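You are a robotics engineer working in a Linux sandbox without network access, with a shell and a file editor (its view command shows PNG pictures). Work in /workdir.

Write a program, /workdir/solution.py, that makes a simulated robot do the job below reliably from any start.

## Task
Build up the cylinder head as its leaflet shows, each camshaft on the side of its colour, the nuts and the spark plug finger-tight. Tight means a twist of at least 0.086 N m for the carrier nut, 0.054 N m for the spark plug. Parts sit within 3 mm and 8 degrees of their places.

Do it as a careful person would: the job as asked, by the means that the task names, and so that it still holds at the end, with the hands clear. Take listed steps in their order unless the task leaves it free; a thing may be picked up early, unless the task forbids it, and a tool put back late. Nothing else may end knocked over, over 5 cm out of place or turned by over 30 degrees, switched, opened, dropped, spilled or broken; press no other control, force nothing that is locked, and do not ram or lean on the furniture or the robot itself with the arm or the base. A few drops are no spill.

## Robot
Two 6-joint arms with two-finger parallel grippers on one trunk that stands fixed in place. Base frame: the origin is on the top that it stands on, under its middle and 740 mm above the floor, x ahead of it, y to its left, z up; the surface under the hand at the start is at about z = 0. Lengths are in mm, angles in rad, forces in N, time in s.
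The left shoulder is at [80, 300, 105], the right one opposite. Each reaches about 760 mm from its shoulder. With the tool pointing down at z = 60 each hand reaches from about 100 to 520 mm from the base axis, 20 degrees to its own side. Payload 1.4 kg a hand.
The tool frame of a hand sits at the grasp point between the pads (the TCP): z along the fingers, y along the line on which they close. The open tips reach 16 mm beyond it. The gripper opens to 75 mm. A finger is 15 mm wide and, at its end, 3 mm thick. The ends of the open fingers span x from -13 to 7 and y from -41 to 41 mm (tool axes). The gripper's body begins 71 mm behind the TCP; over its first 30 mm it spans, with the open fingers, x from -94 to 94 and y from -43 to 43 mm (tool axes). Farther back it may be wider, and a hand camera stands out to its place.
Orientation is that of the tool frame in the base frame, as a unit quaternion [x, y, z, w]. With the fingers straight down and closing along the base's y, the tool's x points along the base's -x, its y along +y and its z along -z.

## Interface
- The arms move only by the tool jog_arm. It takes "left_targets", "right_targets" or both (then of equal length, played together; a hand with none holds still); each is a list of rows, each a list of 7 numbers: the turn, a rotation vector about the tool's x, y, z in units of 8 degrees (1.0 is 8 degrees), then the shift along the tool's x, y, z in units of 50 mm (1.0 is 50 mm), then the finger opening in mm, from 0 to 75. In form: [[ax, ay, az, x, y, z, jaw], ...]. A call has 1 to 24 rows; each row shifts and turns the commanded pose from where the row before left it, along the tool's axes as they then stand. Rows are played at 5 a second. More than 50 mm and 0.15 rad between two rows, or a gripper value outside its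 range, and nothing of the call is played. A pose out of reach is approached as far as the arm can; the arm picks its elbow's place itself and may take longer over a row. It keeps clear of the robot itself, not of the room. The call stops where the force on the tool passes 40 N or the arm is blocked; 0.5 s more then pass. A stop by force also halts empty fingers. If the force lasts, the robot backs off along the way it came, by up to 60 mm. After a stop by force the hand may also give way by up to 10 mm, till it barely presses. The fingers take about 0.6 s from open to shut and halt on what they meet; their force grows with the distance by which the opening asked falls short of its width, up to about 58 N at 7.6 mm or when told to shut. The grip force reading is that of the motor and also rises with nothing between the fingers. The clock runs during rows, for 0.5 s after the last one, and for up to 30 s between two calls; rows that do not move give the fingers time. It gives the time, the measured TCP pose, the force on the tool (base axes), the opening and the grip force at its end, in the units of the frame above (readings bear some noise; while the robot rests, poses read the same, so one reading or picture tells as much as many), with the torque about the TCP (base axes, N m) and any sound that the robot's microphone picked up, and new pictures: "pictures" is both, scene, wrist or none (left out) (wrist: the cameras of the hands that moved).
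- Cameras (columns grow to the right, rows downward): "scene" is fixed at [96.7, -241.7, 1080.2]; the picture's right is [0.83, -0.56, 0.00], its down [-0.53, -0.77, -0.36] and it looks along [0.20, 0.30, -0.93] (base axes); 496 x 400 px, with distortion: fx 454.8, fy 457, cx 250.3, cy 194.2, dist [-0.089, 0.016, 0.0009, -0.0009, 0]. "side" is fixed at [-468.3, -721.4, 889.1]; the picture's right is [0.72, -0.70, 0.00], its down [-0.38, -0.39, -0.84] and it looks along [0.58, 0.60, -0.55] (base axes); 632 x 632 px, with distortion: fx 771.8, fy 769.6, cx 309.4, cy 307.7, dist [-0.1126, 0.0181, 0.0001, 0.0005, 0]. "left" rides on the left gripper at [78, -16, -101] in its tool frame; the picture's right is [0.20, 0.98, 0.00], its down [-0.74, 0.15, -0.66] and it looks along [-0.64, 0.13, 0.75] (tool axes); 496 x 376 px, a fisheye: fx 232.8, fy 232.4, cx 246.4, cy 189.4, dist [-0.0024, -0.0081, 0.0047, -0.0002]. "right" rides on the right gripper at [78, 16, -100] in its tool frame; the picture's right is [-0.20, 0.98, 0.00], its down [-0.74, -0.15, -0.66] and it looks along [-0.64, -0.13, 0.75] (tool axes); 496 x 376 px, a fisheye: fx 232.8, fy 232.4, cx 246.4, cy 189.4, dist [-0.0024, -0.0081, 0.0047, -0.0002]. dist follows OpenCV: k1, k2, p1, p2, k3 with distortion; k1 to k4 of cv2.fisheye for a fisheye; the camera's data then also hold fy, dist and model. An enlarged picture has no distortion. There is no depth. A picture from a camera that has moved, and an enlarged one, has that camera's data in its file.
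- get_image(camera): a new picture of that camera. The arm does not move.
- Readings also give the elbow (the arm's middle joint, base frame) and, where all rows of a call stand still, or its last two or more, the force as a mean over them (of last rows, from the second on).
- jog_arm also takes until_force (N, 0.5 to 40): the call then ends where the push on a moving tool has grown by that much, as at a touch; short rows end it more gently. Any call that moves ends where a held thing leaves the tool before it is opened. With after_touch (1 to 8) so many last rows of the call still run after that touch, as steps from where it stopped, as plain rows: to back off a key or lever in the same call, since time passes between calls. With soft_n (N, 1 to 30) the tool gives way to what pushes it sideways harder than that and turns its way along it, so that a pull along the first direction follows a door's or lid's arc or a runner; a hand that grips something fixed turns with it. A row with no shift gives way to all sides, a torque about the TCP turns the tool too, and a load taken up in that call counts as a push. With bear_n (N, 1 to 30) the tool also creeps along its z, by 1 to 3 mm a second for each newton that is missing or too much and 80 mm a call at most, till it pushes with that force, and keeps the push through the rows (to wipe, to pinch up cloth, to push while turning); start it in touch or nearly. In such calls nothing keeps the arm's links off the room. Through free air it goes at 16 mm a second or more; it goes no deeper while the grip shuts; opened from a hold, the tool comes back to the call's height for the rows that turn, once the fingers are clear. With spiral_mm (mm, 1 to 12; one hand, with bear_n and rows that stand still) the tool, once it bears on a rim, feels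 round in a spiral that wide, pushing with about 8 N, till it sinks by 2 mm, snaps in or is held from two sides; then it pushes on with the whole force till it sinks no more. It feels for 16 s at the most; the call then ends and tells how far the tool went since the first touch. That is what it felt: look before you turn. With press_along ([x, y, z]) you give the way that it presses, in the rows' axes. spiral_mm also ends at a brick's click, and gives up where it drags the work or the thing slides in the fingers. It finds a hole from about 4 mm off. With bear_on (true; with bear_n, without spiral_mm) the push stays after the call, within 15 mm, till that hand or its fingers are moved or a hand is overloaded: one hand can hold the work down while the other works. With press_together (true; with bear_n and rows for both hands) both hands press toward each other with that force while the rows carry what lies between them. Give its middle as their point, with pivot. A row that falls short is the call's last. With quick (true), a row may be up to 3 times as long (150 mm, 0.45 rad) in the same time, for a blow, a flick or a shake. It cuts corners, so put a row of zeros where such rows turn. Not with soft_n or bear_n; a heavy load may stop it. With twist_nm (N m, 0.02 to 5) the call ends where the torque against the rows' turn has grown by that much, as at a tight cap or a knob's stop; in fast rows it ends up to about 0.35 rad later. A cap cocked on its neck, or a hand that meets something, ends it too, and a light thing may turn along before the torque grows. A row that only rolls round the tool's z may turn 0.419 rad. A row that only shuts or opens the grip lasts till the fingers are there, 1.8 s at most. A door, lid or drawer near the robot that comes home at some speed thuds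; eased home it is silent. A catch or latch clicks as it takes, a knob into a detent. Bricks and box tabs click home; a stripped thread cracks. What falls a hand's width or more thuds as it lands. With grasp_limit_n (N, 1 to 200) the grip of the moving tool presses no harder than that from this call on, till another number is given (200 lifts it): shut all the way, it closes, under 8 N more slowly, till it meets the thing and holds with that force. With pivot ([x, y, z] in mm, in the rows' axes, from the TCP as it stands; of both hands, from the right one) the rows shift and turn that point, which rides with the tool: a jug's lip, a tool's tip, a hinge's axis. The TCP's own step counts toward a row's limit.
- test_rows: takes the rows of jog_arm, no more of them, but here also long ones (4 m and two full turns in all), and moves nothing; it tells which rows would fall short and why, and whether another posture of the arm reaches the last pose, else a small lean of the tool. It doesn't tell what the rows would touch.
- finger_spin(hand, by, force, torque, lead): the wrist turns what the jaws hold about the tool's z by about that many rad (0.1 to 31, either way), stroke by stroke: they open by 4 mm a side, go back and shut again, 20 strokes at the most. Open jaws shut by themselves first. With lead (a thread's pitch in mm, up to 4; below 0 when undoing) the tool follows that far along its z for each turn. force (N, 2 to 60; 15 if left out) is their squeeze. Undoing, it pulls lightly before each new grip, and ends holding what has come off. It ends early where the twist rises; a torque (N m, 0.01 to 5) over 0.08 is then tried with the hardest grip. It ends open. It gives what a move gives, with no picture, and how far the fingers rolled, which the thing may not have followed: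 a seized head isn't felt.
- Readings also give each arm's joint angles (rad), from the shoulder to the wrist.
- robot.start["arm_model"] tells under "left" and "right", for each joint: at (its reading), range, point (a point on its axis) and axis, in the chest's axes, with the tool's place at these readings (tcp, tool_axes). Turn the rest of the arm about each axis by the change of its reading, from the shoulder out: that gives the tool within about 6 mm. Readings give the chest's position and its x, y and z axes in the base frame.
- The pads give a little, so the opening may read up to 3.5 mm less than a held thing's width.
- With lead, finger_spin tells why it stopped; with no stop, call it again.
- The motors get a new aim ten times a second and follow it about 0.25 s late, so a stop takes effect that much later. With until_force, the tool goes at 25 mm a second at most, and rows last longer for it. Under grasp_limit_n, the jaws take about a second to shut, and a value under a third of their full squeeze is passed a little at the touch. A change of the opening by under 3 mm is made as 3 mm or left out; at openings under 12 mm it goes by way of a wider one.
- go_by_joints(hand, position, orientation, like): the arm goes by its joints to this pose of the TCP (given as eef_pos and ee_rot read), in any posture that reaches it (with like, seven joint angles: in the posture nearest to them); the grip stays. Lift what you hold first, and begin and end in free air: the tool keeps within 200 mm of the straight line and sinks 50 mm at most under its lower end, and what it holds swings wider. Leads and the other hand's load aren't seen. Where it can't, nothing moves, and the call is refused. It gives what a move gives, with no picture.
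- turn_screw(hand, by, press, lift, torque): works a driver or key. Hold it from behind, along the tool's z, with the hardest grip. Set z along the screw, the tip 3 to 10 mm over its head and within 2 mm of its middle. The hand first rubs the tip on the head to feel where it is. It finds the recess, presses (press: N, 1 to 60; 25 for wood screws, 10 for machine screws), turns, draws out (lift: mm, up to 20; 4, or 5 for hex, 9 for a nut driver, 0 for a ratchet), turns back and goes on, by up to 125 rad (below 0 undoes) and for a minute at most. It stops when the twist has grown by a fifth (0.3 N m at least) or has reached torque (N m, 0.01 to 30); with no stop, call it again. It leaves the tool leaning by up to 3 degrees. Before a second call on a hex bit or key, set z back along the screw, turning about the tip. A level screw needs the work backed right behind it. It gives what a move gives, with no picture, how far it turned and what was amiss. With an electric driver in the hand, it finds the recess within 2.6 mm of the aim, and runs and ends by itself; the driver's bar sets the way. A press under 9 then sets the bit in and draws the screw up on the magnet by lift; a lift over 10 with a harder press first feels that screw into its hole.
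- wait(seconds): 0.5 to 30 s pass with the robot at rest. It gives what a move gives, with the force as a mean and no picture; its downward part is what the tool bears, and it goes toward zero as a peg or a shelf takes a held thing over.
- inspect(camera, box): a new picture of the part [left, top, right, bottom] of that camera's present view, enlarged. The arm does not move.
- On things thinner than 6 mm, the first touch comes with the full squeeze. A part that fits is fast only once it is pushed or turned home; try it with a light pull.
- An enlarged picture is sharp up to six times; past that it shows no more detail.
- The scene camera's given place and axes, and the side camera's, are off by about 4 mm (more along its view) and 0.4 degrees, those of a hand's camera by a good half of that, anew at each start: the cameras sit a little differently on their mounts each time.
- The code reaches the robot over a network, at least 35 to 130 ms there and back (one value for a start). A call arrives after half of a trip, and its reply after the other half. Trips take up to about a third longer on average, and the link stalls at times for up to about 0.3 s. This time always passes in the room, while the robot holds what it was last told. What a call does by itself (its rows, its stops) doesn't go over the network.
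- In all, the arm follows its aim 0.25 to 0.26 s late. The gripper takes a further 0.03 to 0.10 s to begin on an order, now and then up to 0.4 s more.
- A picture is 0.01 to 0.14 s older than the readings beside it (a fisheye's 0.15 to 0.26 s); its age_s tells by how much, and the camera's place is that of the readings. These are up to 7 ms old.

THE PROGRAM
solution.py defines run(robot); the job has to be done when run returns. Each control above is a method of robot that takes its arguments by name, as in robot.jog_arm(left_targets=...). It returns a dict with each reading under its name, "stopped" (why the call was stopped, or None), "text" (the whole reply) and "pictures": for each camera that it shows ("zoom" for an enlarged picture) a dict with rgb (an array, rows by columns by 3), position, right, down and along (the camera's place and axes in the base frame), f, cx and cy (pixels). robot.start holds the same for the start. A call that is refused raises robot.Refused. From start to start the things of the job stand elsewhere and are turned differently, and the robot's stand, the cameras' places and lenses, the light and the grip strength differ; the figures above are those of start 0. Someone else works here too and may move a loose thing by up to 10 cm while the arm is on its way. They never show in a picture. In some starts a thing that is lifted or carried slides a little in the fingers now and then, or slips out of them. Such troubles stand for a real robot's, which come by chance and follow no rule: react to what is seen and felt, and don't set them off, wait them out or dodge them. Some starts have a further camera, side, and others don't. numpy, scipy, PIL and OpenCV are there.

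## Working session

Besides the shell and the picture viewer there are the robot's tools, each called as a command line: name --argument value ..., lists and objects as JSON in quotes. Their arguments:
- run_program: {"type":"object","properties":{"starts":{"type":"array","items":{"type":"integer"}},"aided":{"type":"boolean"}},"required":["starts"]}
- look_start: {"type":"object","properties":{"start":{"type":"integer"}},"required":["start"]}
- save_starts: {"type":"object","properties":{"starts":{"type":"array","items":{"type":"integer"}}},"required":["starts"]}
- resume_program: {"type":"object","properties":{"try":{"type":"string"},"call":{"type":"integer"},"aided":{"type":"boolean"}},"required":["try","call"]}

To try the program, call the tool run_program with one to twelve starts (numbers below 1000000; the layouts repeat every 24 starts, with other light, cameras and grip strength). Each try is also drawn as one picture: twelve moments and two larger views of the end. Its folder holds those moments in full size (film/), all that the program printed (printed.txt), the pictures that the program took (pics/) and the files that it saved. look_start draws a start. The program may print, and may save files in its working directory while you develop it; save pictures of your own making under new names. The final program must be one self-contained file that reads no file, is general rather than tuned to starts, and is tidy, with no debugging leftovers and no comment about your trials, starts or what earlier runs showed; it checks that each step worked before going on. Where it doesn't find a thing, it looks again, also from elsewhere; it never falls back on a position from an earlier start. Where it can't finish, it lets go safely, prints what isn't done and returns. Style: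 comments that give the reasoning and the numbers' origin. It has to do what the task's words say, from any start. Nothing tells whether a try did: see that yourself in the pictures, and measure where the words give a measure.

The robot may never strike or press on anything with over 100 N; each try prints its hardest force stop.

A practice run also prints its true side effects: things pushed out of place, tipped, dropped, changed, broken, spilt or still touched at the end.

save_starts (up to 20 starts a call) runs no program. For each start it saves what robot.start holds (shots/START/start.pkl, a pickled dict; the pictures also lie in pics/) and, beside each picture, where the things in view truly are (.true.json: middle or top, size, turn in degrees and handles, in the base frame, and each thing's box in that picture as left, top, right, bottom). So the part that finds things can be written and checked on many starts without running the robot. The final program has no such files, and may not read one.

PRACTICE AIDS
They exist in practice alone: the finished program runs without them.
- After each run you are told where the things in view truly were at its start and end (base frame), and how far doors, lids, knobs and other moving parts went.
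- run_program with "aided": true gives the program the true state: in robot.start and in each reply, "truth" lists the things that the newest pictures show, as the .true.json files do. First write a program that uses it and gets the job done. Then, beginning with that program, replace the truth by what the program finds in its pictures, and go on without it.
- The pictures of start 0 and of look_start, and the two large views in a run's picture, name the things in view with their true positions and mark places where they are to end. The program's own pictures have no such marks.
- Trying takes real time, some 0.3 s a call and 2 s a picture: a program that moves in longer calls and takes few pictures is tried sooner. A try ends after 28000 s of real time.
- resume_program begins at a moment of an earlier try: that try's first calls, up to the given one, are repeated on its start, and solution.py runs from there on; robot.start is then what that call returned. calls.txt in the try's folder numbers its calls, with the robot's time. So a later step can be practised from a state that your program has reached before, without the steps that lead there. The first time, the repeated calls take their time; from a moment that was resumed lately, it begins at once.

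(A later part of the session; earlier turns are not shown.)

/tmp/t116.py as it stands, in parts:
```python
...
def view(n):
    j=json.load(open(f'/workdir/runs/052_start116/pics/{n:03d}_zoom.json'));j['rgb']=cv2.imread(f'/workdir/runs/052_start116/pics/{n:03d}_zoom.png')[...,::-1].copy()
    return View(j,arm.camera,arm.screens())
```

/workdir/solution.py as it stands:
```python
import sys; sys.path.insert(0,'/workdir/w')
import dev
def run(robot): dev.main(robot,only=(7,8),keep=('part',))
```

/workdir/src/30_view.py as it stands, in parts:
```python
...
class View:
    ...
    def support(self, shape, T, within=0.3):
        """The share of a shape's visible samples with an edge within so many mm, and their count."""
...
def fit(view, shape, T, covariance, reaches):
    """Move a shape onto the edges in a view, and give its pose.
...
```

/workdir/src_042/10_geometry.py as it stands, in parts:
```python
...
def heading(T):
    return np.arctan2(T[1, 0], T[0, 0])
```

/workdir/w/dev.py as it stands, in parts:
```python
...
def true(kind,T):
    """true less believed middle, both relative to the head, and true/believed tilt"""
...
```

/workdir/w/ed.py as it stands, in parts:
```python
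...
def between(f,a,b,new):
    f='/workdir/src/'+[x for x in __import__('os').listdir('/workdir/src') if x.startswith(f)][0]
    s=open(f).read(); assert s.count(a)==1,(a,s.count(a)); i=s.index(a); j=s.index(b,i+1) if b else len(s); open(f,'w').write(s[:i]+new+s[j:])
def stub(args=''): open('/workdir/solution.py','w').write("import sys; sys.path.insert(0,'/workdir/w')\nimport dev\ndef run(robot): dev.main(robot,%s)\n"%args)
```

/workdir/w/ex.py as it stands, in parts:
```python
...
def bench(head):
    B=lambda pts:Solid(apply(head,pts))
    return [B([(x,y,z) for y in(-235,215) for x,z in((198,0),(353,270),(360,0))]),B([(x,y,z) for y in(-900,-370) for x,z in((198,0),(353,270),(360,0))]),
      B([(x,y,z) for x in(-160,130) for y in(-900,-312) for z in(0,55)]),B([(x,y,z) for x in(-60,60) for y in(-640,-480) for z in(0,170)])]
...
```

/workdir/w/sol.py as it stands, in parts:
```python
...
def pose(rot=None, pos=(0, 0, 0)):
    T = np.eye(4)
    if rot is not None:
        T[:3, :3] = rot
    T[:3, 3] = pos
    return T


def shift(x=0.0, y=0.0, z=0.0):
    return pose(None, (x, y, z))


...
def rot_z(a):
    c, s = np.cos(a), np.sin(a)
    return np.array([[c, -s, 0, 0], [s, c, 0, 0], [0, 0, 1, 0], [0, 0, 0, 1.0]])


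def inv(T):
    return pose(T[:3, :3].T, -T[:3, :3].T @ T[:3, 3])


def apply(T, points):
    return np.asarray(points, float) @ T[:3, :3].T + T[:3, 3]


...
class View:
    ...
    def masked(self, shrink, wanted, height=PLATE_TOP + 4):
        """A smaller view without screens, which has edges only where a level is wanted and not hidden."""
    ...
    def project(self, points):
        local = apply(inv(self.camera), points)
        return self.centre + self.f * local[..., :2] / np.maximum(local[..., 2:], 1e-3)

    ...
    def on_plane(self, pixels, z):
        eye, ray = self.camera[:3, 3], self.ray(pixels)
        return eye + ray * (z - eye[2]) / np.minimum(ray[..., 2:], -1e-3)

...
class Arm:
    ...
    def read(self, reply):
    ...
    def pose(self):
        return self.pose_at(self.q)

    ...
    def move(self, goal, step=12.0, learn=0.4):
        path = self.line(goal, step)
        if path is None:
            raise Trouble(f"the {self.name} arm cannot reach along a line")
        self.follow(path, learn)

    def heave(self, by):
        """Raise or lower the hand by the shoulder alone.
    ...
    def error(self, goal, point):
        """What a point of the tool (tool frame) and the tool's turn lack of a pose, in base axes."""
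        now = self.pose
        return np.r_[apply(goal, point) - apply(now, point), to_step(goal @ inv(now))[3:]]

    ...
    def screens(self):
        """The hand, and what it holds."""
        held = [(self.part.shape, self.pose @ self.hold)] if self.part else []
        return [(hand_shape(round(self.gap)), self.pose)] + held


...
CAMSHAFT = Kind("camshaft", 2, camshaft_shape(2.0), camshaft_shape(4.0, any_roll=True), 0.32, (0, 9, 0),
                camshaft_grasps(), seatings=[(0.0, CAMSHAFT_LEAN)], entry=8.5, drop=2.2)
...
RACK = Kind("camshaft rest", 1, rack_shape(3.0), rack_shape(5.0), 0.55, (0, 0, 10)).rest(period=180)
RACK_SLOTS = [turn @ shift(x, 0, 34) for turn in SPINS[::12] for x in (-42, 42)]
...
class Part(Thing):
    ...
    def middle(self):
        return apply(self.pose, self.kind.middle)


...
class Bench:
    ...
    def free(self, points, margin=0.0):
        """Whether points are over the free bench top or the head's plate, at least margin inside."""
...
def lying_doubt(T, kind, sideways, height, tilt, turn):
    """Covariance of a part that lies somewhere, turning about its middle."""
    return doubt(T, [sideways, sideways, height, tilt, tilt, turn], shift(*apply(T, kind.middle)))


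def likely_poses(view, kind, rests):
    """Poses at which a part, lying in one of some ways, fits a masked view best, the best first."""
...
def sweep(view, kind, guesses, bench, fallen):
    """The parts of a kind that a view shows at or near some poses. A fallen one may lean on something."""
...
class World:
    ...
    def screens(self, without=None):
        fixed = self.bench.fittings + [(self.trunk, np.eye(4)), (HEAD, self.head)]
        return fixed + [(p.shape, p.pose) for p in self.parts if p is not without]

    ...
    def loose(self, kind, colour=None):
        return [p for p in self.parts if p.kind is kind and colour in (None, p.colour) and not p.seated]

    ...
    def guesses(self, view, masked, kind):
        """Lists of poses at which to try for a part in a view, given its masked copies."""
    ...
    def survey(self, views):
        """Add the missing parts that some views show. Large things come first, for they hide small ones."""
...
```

```bash
cd /workdir; cat /tmp/t116.py; echo ----; cat /tmp/t2.py; cat src/10_geometry.py | sed -n 1,73p; sed -n 1,110p src/30_view.py
```

```text
import json
job=snap('052_start116',85);arm=job.arms[0];world=job.world
f=open('/workdir/runs/052_start116/rec.pkl','rb');R={}
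while 1:
    try: n,name,k,r=pickle.load(f);R[n]=(name,k,r)
    except EOFError: break
print([(n,R[n][0]) for n in range(35,41)])
arm.command=None;arm.read(R[37][2]);arm.bias=np.eye(4)
def view(n):
    j=json.load(open(f'/workdir/runs/052_start116/pics/{n:03d}_zoom.json'));j['rgb']=cv2.imread(f'/workdir/runs/052_start116/pics/{n:03d}_zoom.png')[...,::-1].copy()
    return View(j,arm.camera,arm.screens())
----
import json
job=snap('052_start116',85);arm=job.arms[0];world=job.world
f=open('/workdir/runs/052_start116/rec.pkl','rb');R={}
while 1:
    try: n,name,k,r=pickle.load(f);R[n]=(name,k,r)
    except EOFError: break
print([(n,R[n][0]) for n in range(35,41)])
arm.command=None;arm.read(R[37][2]);arm.bias=np.eye(4)
def view(n):
    j=json.load(open(f'/workdir/runs/052_start116/pics/{n:03d}_zoom.json'));j['rgb']=cv2.imread(f'/workdir/runs/052_start116/pics/{n:03d}_zoom.png')[...,::-1].copy()
    return View(j,arm.camera,arm.screens())
import viz
np.set_printoptions(precision=2)
world.parts=[p for p in world.parts if p.kind is not CAMSHAFT]
CAMSHAFT.rest(period=360,raised=8.5)
ims=[]
for n in (47,48):
    v=view(n);v.screens+=world.screens();m=v.masked(2,lambda p:world.bench.free(p,-30))
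    t=time.time();g=likely_poses(m,CAMSHAFT,CAMSHAFT.rests);print(n,time.time()-t,v.scale(np.array([324,591,34.])))
    for T in g[:9]: print(apply(T,CAMSHAFT.middle).round(),round(heading(T)/DEG))
    T=shift(324,582,34)@rot_z(-3*DEG)
    T=fit(v,CAMSHAFT.outline,T,lying_doubt(T,CAMSHAFT,4,6,0.08,0.15),(5,4,3,2,1.5,1));print('true',apply(T,CAMSHAFT.middle),v.support(CAMSHAFT.outline,T,0.6),colour_of(v,CAMSHAFT,T),len(CAMSHAFT.outline.edges(apply(inv(T),v.camera[:3,3]))[0]))
    R_=shift(365,583,0)@rot_z(-3*DEG);R_=fit(v,RACK.outline,R_,lying_doubt(R_,RACK,4,0.1,0.002,0.15),(5,4,3,2,1.5,1));print('rack',v.support(RACK.outline,R_,0.6))
    ims.append(viz.draw(v,[(CAMSHAFT.outline,T)],1.5,''));ims.append(cv2.resize(m.rgb[...,::-1]*m.mask[...,None],ims[-1].shape[1::-1]))
cv2.imwrite('/tmp/a.png',np.vstack([np.hstack([cv2.resize(i,(700,540)) for i in ims[k:k+2]]) for k in (0,2)]))

# ---------------------------------------------------------------------------
# Geometry. Poses are 4 x 4 matrices, lengths mm, angles rad.
# ---------------------------------------------------------------------------
DEG = np.pi / 180
EZ = np.array([0, 0, 1.0])


def pose(rot=None, pos=(0, 0, 0)):
    T = np.eye(4)
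    if rot is not None:
        T[:3, :3] = rot
    T[:3, 3] = pos
    return T


def shift(x=0.0, y=0.0, z=0.0):
    return pose(None, (x, y, z))


def rot_x(a):
    c, s = np.cos(a), np.sin(a)
    return np.array([[1, 0, 0, 0], [0, c, -s, 0], [0, s, c, 0], [0, 0, 0, 1.0]])


def rot_y(a):
    c, s = np.cos(a), np.sin(a)
    return np.array([[c, 0, s, 0], [0, 1, 0, 0], [-s, 0, c, 0], [0, 0, 0, 1.0]])


def rot_z(a):
    c, s = np.cos(a), np.sin(a)
    return np.array([[c, -s, 0, 0], [s, c, 0, 0], [0, 0, 1, 0], [0, 0, 0, 1.0]])


def inv(T):
    return pose(T[:3, :3].T, -T[:3, :3].T @ T[:3, 3])


def apply(T, points):
    return np.asarray(points, float) @ T[:3, :3].T + T[:3, 3]


def from_step(step):
    """Pose of a step given as (shift, rotation vector)."""
    return pose(cv2.Rodrigues(np.array(step[3:], float))[0], step[:3])


def to_step(T):
    return np.r_[T[:3, 3], Rotation.from_matrix(T[:3, :3]).as_rotvec()]


def norm(v):
    return np.linalg.norm(v, axis=-1)


def unit(v):
    v = np.asarray(v, float)
    return v / (norm(v)[..., None] + 1e-12)


def wrap(a, period=2 * np.pi):
    return (a + period / 2) % period - period / 2


def angle_between(a, b):
    return np.arctan2(norm(np.cross(a, b)), np.dot(a, b))


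def turn_onto(a, b):
    """The least turn that takes direction a to direction b."""
    return from_step(np.r_[0, 0, 0, unit(np.cross(a, b)) * angle_between(a, b)])
heading = lambda T: np.arctan2(T[1, 0], T[0, 0])  # DEV

# ---------------------------------------------------------------------------
# Pictures, and fitting shapes to their edges.
# ---------------------------------------------------------------------------
NARROWING = (2, 1.5, 1, 0.6, 0.4, 0.3)            # a fit's reaches (mm), down to about a pixel of a close look


def camera_pose(picture):
    axes = np.array([picture["right"], picture["down"], picture["along"]], float).T
    u, _, vt = np.linalg.svd(axes)
    return pose(u @ vt, picture["position"])


class View:
    """An enlarged picture (a pinhole view) and the best known pose of its camera."""
    DIRECTIONS = 12

    def __init__(self, picture, camera, screens=()):
        self.rgb = np.asarray(picture["rgb"])
        self.f = float(picture["f"])
        self.centre = np.array([picture["cx"], picture["cy"]], float)
        self.size = np.array(self.rgb.shape[1::-1])
        self.camera = camera
        self.screens = list(screens)          # (shape, pose) of what may stand in the way
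        # The root evens out the contrast of edges in shadow and in light.
        tone = cv2.GaussianBlur(np.sqrt(self.rgb.astype(np.float32) * 255), (0, 0), 0.7)
        self.gx = cv2.Scharr(tone, cv2.CV_32F, 1, 0, scale=1 / 32)
        self.gy = cv2.Scharr(tone, cv2.CV_32F, 0, 1, scale=1 / 32)
        self._maps = {}

    def masked(self, shrink, wanted, height=PLATE_TOP + 4):
        """A smaller view without screens, which has edges only where a level is wanted and not hidden."""
        size = self.size // shrink
        cx, cy = (self.centre + 0.5) / shrink - 0.5
        rgb = cv2.resize(self.rgb[:shrink * size[1], :shrink * size[0]], size, interpolation=cv2.INTER_AREA)
        view = View({"rgb": rgb, "f": self.f / shrink, "cx": cx, "cy": cy}, self.camera)
        pixels = np.stack(np.meshgrid(*[(np.arange(64) + 0.5) * n / 64 for n in size]), axis=-1)
        points = view.on_plane(pixels.reshape(-1, 2), height)
        shown = (self.unhidden(points) & wanted(points)).reshape(64, 64).astype(np.uint8)
        view.mask = cv2.resize(cv2.dilate(shown, np.ones((3, 3))), size, interpolation=cv2.INTER_NEAREST)
        view.gx, view.gy = view.gx * view.mask[..., None], view.gy * view.mask[..., None]
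        return view

    def project(self, points):
        local = apply(inv(self.camera), points)
        return self.centre + self.f * local[..., :2] / np.maximum(local[..., 2:], 1e-3)

    def inside(self, pixels, margin=2):
        return ((pixels >= margin) & (pixels <= self.size - 1 - margin)).all(axis=-1)

    def ray(self, pixels):
        xy = (np.asarray(pixels, float) - self.centre) / self.f
        return unit(np.concatenate([xy, np.ones_like(xy[..., :1])], axis=-1)) @ self.camera[:3, :3].T

    def on_plane(self, pixels, z):
        eye, ray = self.camera[:3, 3], self.ray(pixels)
        return eye + ray * (z - eye[2]) / np.minimum(ray[..., 2:], -1e-3)

    def scale(self, point):
        """Pixels to the millimetre at a point, or at several."""
        return self.f / np.maximum(apply(inv(self.camera), point)[..., 2], 1e-3)

    def colours(self, points, measure):
        """A measure of the colour at each of some points; 0 outside the picture."""
        pixels = self.project(np.reshape(points, (1, -1, 3))).astype(np.float32)
        return measure(cv2.remap(self.rgb, pixels, None, cv2.INTER_LINEAR)[0])

    def unhidden(self, points):
        return unhidden(self.screens, self.camera[:3, 3], points)

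    def outline(self, shape, T):
        """A shape's visible edge samples: own points, pixels, and normals in the picture."""
        points, tangents = shape.edges(apply(inv(T), self.camera[:3, 3]))
        world = apply(T, points)
        pixels = self.project(world)
        along = unit(self.project(world + 0.1 * tangents @ T[:3, :3].T) - pixels)
        keep = self.inside(pixels)
        keep[keep] = self.unhidden(world[keep])
        return points[keep], pixels[keep], along[keep, ::-1] * (1, -1)

    def _slopes(self, pixels):
        flat = pixels.reshape(len(pixels), -1, 2).astype(np.float32)
        return [cv2.remap(g, flat, None, cv2.INTER_LINEAR).reshape(*pixels.shape[:-1], 3)
                for g in (self.gx, self.gy)]

    def nearest_edges(self, pixels, normals, reach):
        """For each sample the offset of the best edge along its normal, and its strength (0..1)."""
        steps = np.arange(-reach - 0.5, reach + 0.75, 0.5)
        tangents = normals[:, ::-1] * (-1, 1)
        grid = (pixels[:, None, None] + steps[:, None, None] * normals[:, None, None]
                + np.array([-1.5, 0, 1.5])[:, None] * tangents[:, None, None])
        gx, gy = (g.mean(axis=2) for g in self._slopes(grid))
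        across = norm(gx * normals[:, None, :1] + gy * normals[:, None, 1:])
        along = norm(gx * tangents[:, None, :1] + gy * tangents[:, None, 1:])
        before, at, after = across[:, :-2], across[:, 1:-1], across[:, 2:]
        # An edge counts by how far its slope across outweighs twice its slope along;
        # the grain of the pictures reaches about 2.
        clear = np.maximum(at - 2 * along[:, 1:-1] - 1.5, 0)
        strength = np.where((at >= before) & (at > after), clear / (clear + 4), 0)
        best = np.argmax(strength * np.exp(-0.5 * (steps[1:-1] / (0.7 * reach)) ** 2), axis=1)
        i = np.arange(len(best)), best
        bend = np.minimum(before[i] - 2 * at[i] + after[i], -1e-6)
        return steps[1:-1][best] + np.clip(0.25 * (before[i] - after[i]) / bend, -0.5, 0.5), strength[i]

    def support(self, shape, T, within=0.3):
        """The share of a shape's visible samples with an edge within so many mm, and their count."""
        _, pixels, normals = self.outline(shape, T)
        if len(pixels) < 8:
            return 0.0, len(pixels)
        reach = max(1.0, round(2 * within * self.scale(T[:3, 3])) / 2)
```

```bash
cd /workdir/w; ./E <<'EOF'
sub('65','''        yield likely_poses(masked[int(kind.long)], kind, rests)
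''','''        poses = likely_poses(masked[int(kind.long)], kind, rests)
        yield poses
        if kind is CAMSHAFT:                      # in a rest that is not yet known, it lies level and higher
            yield [shift(*view.on_plane(view.project(T[:3, 3]), RACK_SLOTS[0][2, 3])) @ T @ inv(rests[0][0])
                   @ shift(*-(T @ inv(rests[0][0]))[:3, 3]) for T in poses[:0]]
''') if 0 else None
sub('65','''        yield likely_poses(masked[int(kind.long)], kind, rests)
''','''        poses = likely_poses(masked[int(kind.long)], kind, rests)
        yield poses
        if kind is CAMSHAFT:                      # in a rest that is not known yet, it lies level and higher
            yield [pose((T @ inv(rests[0][0]))[:3, :3], view.on_plane(view.project(T[:3, 3]), RACK_SLOTS[0][2, 3]))
                   for T in poses[:3]]
''')
between('80','''            # 3 N slide it to the side that it leans to''','''            log("    z side"''','''            # 2.5 N slide it to the side that it leans to. Where it has ridden up on that, it is pushed down again.
            arm.move(shift(*seat[:3, :3] @ (-5.0, 0, -0.7)) @ arm.pose, 4.0, 0)
            log("    z side0", -arm.error(place @ inv(arm.hold), arm.hold[:3, 3])[:3], true(kind, arm.pose @ arm.hold))  # DEV
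            arm.heave(-4)
''')
EOF
cat E | head -40; grep -n -A8 "2.5 N slide" ../src/80_job.py
cat > /tmp/t3.py <<'EOF'
exec(open('/tmp/t116.py').read())
np.set_printoptions(precision=2)
world.parts=[p for p in world.parts if p.kind is not CAMSHAFT and p.kind is not RACK]
for n in (47,48):
    v=view(n);v.screens+=world.screens();m=[v.masked(s,lambda p:world.bench.free(p,-30)) for s in (1,2)]
    for g in world.guesses(v,m,CAMSHAFT):
        t=time.time();r=sweep(v,CAMSHAFT,g,world.bench,False);print(n,len(g),round(time.time()-t,1),[(p.colour,p.middle.round(),round(p.merit,2)) for p in r])
EOF
./P < /tmp/t3.py
```

```text
#!/bin/bash
# run an edit script from stdin, then rebuild
cd /workdir/w; { echo "from ed import *"; cat; } > /tmp/e.py; PYTHONPATH=. python /tmp/e.py && ../build.sh && python -c "import dev"
468:            # 2.5 N slide it to the side that it leans to. Where it has ridden up on that, it is pushed down again.
469-            arm.move(shift(*seat[:3, :3] @ (-5.0, 0, -0.7)) @ arm.pose, 4.0, 0)
470-            log("    z side0", -arm.error(place @ inv(arm.hold), arm.hold[:3, 3])[:3], true(kind, arm.pose @ arm.hold))  # DEV
471-            arm.heave(-4)
472-            log("    z side", -arm.error(place @ inv(arm.hold), arm.hold[:3, 3])[:3], true(kind, arm.pose @ arm.hold))  # DEV
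473-        if station.stroke:
474-            # The thread only catches under a light push, and has to before the part is let go.
475-            self.turn(place, arm.hold, (-3.0, 0), (-3.4, station.stroke))
476-        self.let_go(station.opening)
[(35, 'inspect'), (36, 'test_rows'), (37, 'jog_arm'), (38, 'inspect'), (39, 'inspect'), (40, 'test_rows')]
47 0 0.0 []
47 79 0.4 [('blue', array([413., 596.,  23.]), 0.38)]
47 3 0.2 [('blue', array([407., 587.,  37.]), 0.47)]
48 0 0.0 []
48 125 0.5 [('blue', array([420., 610.,  15.]), 0.32)]
48 3 0.1 []
```

```bash
cd /workdir/w; cat > /tmp/t3.py <<'EOF'
exec(open('/tmp/t116.py').read())
np.set_printoptions(precision=2)
print([(p.kind.name,p.middle.round()) for p in world.parts if p.kind in (RACK,CAMSHAFT)])
world.parts=[p for p in world.parts if p.kind is not CAMSHAFT and p.kind is not RACK]
for n in (47,48):
    v=view(n);v.screens+=world.screens();m=[v.masked(s,lambda p:world.bench.free(p,-30)) for s in (1,2)]
    for g in world.guesses(v,m,CAMSHAFT):
        for T in g[:4]:
            F=fit(v,CAMSHAFT.outline,T,lying_doubt(T,CAMSHAFT,4,6,0.08,0.15),(5,4,3,2,1.5,1))
            print('   ',apply(T,CAMSHAFT.middle).round(),round(heading(T)/DEG),'->',apply(F,CAMSHAFT.middle).round(),round(heading(F)/DEG),v.support(CAMSHAFT.outline,F,0.6))
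        t=time.time();r=sweep(v,CAMSHAFT,g,world.bench,False);print(n,len(g),round(time.time()-t,1),[(p.colour,p.middle.round(),round(p.merit,2)) for p in r])
EOF
./P < /tmp/t3.py; sed -n 110,240p ../src/30_view.py
```

```text
[(35, 'inspect'), (36, 'test_rows'), (37, 'jog_arm'), (38, 'inspect'), (39, 'inspect'), (40, 'test_rows')]
[('camshaft', array([413., 597.,  24.]))]
47 0 0.0 []
    [414. 596.  18.] 0 -> [413. 596.  23.] -1 (0.3763578611791954, 287)
    [419. 633.  18.] 0 -> [419. 633.  19.] 1 (0.18721973994505325, 287)
    [426. 658.  18.] 154 -> [427. 657.  18.] 156 (0.1734778461000171, 196)
    [414. 572.  18.] 174 -> [413. 573.  17.] 177 (0.29548196327915055, 264)
47 79 0.4 [('blue', array([413., 596.,  23.]), 0.38)]
    [408. 587.  34.] 0 -> [407. 587.  37.] -3 (0.47177538697608046, 282)
    [413. 620.  34.] 0 -> [413. 620.  33.] -1 (0.20528448805056304, 279)
    [419. 642.  34.] 154 -> [419. 643.  36.] 155 (0.15202977588127467, 200)
47 3 0.2 [('blue', array([407., 587.,  37.]), 0.47)]
48 0 0.0 []
    [324. 595.  18.] 0 -> [325. 596.  19.] 0 (0.2673019258524518, 287)
    [326. 596.  18.] 0 -> [327. 596.  22.] -1 (0.3685103657773153, 288)
    [414. 591.  18.] 0 -> [413. 592.  19.] 1 (0.28855923310631454, 288)
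    [404. 594.  18.] -5 -> [403. 594.  22.] -6 (0.33695101487692336, 294)
48 125 0.5 [('blue', array([420., 610.,  15.]), 0.32)]
    [324. 585.  34.] 0 -> [325. 585.  34.] -3 (0.28527913954584744, 286)
    [326. 586.  34.] 0 -> [328. 586.  36.] -1 (0.3698535169021901, 285)
    [408. 582.  34.] 0 -> [407. 581.  34.] 0 (0.3042432130557967, 286)
48 3 0.1 []
        reach = max(1.0, round(2 * within * self.scale(T[:3, 3])) / 2)
        _, strength = self.nearest_edges(pixels, normals, reach)
        return float(np.minimum(strength / 0.4, 1).mean()), len(pixels)

    def edge_maps(self, spread):
        """For each direction, how much better an edge of it is near a pixel than is usual there (per cent)."""
        if spread not in self._maps:
            maps = []
            xx, xy, yy = ((a * b).sum(axis=2) for a, b in
                          ((self.gx, self.gx), (self.gx, self.gy), (self.gy, self.gy)))
            disc = cv2.getStructuringElement(cv2.MORPH_ELLIPSE, (2 * spread + 1,) * 2)
            for k in range(self.DIRECTIONS):
                c, s = math.cos(k * np.pi / self.DIRECTIONS), math.sin(k * np.pi / self.DIRECTIONS)
                across = np.maximum(c * c * xx + 2 * c * s * xy + s * s * yy, 0)
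                clear = np.maximum(np.sqrt(across) - 2 * np.sqrt(np.maximum(xx + yy - across, 0)) - 1.5, 0)
                near = cv2.GaussianBlur(cv2.dilate(clear / (clear + 4), disc), (0, 0), 0.5 + spread / 2)
                maps.append(near - 0.7 * cv2.blur(near, (12 * spread + 9,) * 2))
            self._maps[spread] = np.round(100 * np.array(maps)).astype(np.int8)
        return self._maps[spread]

    def slide(self, shape, T, reach, spread):
        """How well the outline fits at each shift of up to reach pixels: an array, rows down."""
        _, pixels, normals = self.outline(shape, T)
        score = np.zeros((2 * reach + 1,) * 2, np.float32)
        maps = self.edge_maps(spread)
        kinds = np.round(np.arctan2(normals[:, 1], normals[:, 0]) * self.DIRECTIONS / np.pi).astype(int)
        for (x, y), kind in zip(np.round(pixels).astype(int), kinds % self.DIRECTIONS):
            x0, y0 = max(x - reach, 0), max(y - reach, 0)
            part = maps[kind, y0:y + reach + 1, x0:x + reach + 1]
            x0, y0 = x0 - x + reach, y0 - y + reach
            score[y0:y0 + part.shape[0], x0:x0 + part.shape[1]] += part
        return score / (100 * max(len(pixels), 8))


def peaks(score, count, apart):
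    """The best local maxima of a score map as (value, (x, y) from the map's middle)."""
    tops = np.argwhere(score >= cv2.dilate(score, np.ones((2 * apart + 1,) * 2, np.uint8)))
    values = score[tuple(tops.T)]
    return [(float(values[i]), tops[i, ::-1] - np.array(score.shape[::-1]) // 2)
            for i in np.argsort(-values)[:count]]


def doubt(T, spread, frame=None):
    """Covariance of a pose in its own axes, from three shifts and three turns in another frame's."""
    if frame is None:
        frame = pose(None, T[:3, 3])
    rel = inv(T) @ frame
    carry = np.zeros((6, 6))
    carry[:3, :3] = carry[3:, 3:] = rel[:3, :3]
    carry[:3, 3:] = np.cross(rel[:3, 3], rel[:3, :3].T).T
    return carry @ np.diag(np.square(spread)) @ carry.T


def fit(view, shape, T, covariance, reaches):
    """Move a shape onto the edges in a view, and give its pose.

    T is where it is expected and covariance how far off that may be; reaches are the distances
    in mm over which edges are sought, round by round.
    """
    prior, now = np.linalg.inv(covariance), T
    for reach in reaches:
        points, pixels, normals = view.outline(shape, now)
        if len(points) < 6:
            break
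        in_pixels = max(1.5, round(2 * reach * view.scale(now[:3, 3])) / 2)
        misses, weights = view.nearest_edges(pixels, normals, in_pixels)
        to_camera = inv(view.camera) @ now
        local = apply(to_camera, points)
        pull = np.c_[normals, -(normals * local[:, :2]).sum(axis=1) / local[:, 2]]
        pull = (pull * view.f / local[:, 2:]) @ to_camera[:3, :3]
        slopes, width = np.c_[pull, np.cross(points, pull)], max(0.5, in_pixels / 4)
        off, step = to_step(inv(T) @ now), np.zeros(6)
        # An edge that stays far from the others' consensus belongs to something else, and fades out.
        for slack in (4, 2, 1, 1, 1):
            w = weights / (1 + ((misses - slopes @ step) / (slack * width)) ** 2) ** 2 / (2 * width) ** 2
            step = np.linalg.solve(slopes.T @ (slopes * w[:, None]) + prior, slopes.T @ (w * misses) - prior @ off)
        now = now @ from_step(step)
    return now


def search(view, shape, guesses, reach, covariance, anchor, level=True, keep=4):
    """Find a shape within reach (mm) of one of some poses: some (support, pose), the best first.

    The outline is slid over the picture and the best few places are fitted. With level the
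    shape slides at its height, else square to the line of sight. anchor is its middle.
    """
    found, eye = [], view.camera[:3, 3]
    for T in guesses:
        middle = apply(T, anchor)
        scale = view.scale(middle)
        spread = int(np.clip(round(0.6 * scale), 1, 4))
        for value, offset in peaks(view.slide(shape, T, int(reach * scale) + 1, spread), keep, 2 * spread + 1):
            pixel = view.project(middle) + offset
            moved = view.on_plane(pixel, middle[2]) if level else eye + view.ray(pixel) * norm(middle - eye)
            found.append((value, shift(*(moved - middle)) @ T, max(1.0, 2.5 / scale)))
    fits = [fit(view, shape, T, covariance(T), wide * np.array(NARROWING))
            for _, T, wide in sorted(found, key=lambda f: -f[0])[:keep]]
    return sorted(((view.support(shape, T)[0], T) for T in fits), key=lambda f: -f[0])


def raw_pixels(lens, local):
    """Where points in a camera's frame lie in its plain, distorted picture."""
    off_axis, k = norm(local[..., :2])[..., None] + 1e-9, lens["dist"]
    if lens["model"] == "fisheye":
        a = np.arctan2(off_axis, local[..., 2:])
        radius = a * (1 + k[0] * a ** 2 + k[1] * a ** 4 + k[2] * a ** 6 + k[3] * a ** 8)
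    else:
        a = np.minimum(off_axis / np.maximum(local[..., 2:], 1e-3), 1.2)
        radius = a * (1 + k[0] * a ** 2 + k[1] * a ** 4)
    return local[..., :2] / off_axis * radius * (lens["f"], lens["fy"]) + (lens["cx"], lens["cy"])


def enlarge(robot, name, camera, point, radius):
    """An enlarged picture of a ball round a point, or None if little of it is in view."""
    lens = robot.start["pictures"][name]
    local = apply(inv(camera), point)
    across = turn_onto(EZ, unit(local))[:3, :2]
    rim = raw_pixels(lens, local + polygon(radius, 16) @ across.T)
    size = lens["rgb"].shape[1::-1]
    low, high = np.clip(rim.min(axis=0), 0, size), np.clip(rim.max(axis=0) + 1, 0, size)
    if local[2] <= 0 or (high - low < np.maximum(0.4 * np.ptp(rim, axis=0), 12)).any():
        return None
    return robot.inspect(camera=name, box=[int(v) for v in (*low, *high)])["pictures"]["zoom"]


def in_sight(robot, name, camera, points, margin):
    """Which points lie in a camera's plain picture, by a margin of pixels."""
    lens = robot.start["pictures"][name]
    local = apply(inv(camera), points)
    pixels, size = raw_pixels(lens, local), np.array(lens["rgb"].shape[1::-1])
    return (local[:, 2] > 0) & ((pixels > margin) & (pixels < size - margin)).all(axis=1)
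```

```bash
cd /workdir/w; ./E <<'EOF'
sub('65','''        poses = likely_poses(masked[int(kind.long)], kind, rests)
        yield poses
        if kind is CAMSHAFT:                      # in a rest that is not known yet, it lies level and higher
            yield [pose((T @ inv(rests[0][0]))[:3, :3], view.on_plane(view.project(T[:3, 3]), RACK_SLOTS[0][2, 3]))
                   for T in poses[:3]]
''','''        poses = likely_poses(masked[int(kind.long)], kind, rests)
        yield poses
        if kind is CAMSHAFT:
            yield [as_in_rest(view, T) for T in poses[:3]]
''')
sub('65','''        rests = kind.rests + kind.falls * bool(lost)
''','''        if kind is RACK:
            yield [as_in_rest(view, shaft.pose) @ inv(slot) for shaft in self.loose(CAMSHAFT) for slot in RACK_SLOTS[:2]]
        rests = kind.rests + kind.falls * bool(lost)
''')
sub('65','''class World:''','''def as_in_rest(view, T):
    """The pose at which a camshaft would look much the same if it lay in the V-blocks: level, and higher."""
    return shift(*view.on_plane(view.project(T[:3, 3]), RACK_SLOTS[0][2, 3])) @ rot_z(math.atan2(-T[0, 1], T[1, 1]))


class World:''')
EOF
cat > /tmp/t3.py <<'EOF'
exec(open('/tmp/t116.py').read())
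np.set_printoptions(precision=2)
import sol
sol.log=lambda *a: print(*a) if a[0]!='  paint' else None
world.parts=[p for p in world.parts if p.kind is not CAMSHAFT and p.kind is not RACK]
t=time.time();world.survey([view(47),view(48)]);print(time.time()-t)
print([(p.kind.name,p.middle.round()) for p in world.parts if p.kind in (RACK,CAMSHAFT)])
EOF
./P < /tmp/t3.py; head -8 ../src/65_world.py; grep -n "class World" -B8 ../src/*.py | head -20
```

```text
[(35, 'inspect'), (36, 'test_rows'), (37, 'jog_arm'), (38, 'inspect'), (39, 'inspect'), (40, 'test_rows')]
 found camshaft blue [407. 587.  37.] 0.47177538697581295
 spare camshaft blue [420. 610.  15.] 0.32355799877489555
 found camshaft rest  [366. 583.  10.] 0.49930263293325733
 found camshaft red [324. 594.  33.] 0.5016263841116889
30.140774965286255
[('camshaft', array([408., 590.,  34.])), ('camshaft rest', array([366., 583.,  10.])), ('camshaft', array([324., 594.,  34.]))]


def as_in_rest(view, T):
    """The pose at which a camshaft would look much the same if it lay in the V-blocks: level, and higher."""
    return shift(*view.on_plane(view.project(T[:3, 3]), RACK_SLOTS[0][2, 3])) @ rot_z(math.atan2(-T[0, 1], T[1, 1]))


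class World:
../src/65_world.py-1-
../src/65_world.py-2-
../src/65_world.py-3-def as_in_rest(view, T):
../src/65_world.py-4-    """The pose at which a camshaft would look much the same if it lay in the V-blocks: level, and higher."""
../src/65_world.py-5-    return shift(*view.on_plane(view.project(T[:3, 3]), RACK_SLOTS[0][2, 3])) @ rot_z(math.atan2(-T[0, 1], T[1, 1]))
../src/65_world.py-6-
../src/65_world.py-7-
../src/65_world.py:8:class World:
```

```bash
cd /workdir/w; ./E <<'EOF'
stub("only=(7,8)")
EOF
cat ../solution.py; awk 'length>120' ../w/final.py | head
```

```text
import sys; sys.path.insert(0,'/workdir/w')
import dev
def run(robot): dev.main(robot,only=(7,8))
            yield [as_in_rest(view, shaft.pose) @ inv(slot) for shaft in self.loose(CAMSHAFT) for slot in RACK_SLOTS[:2]]
```

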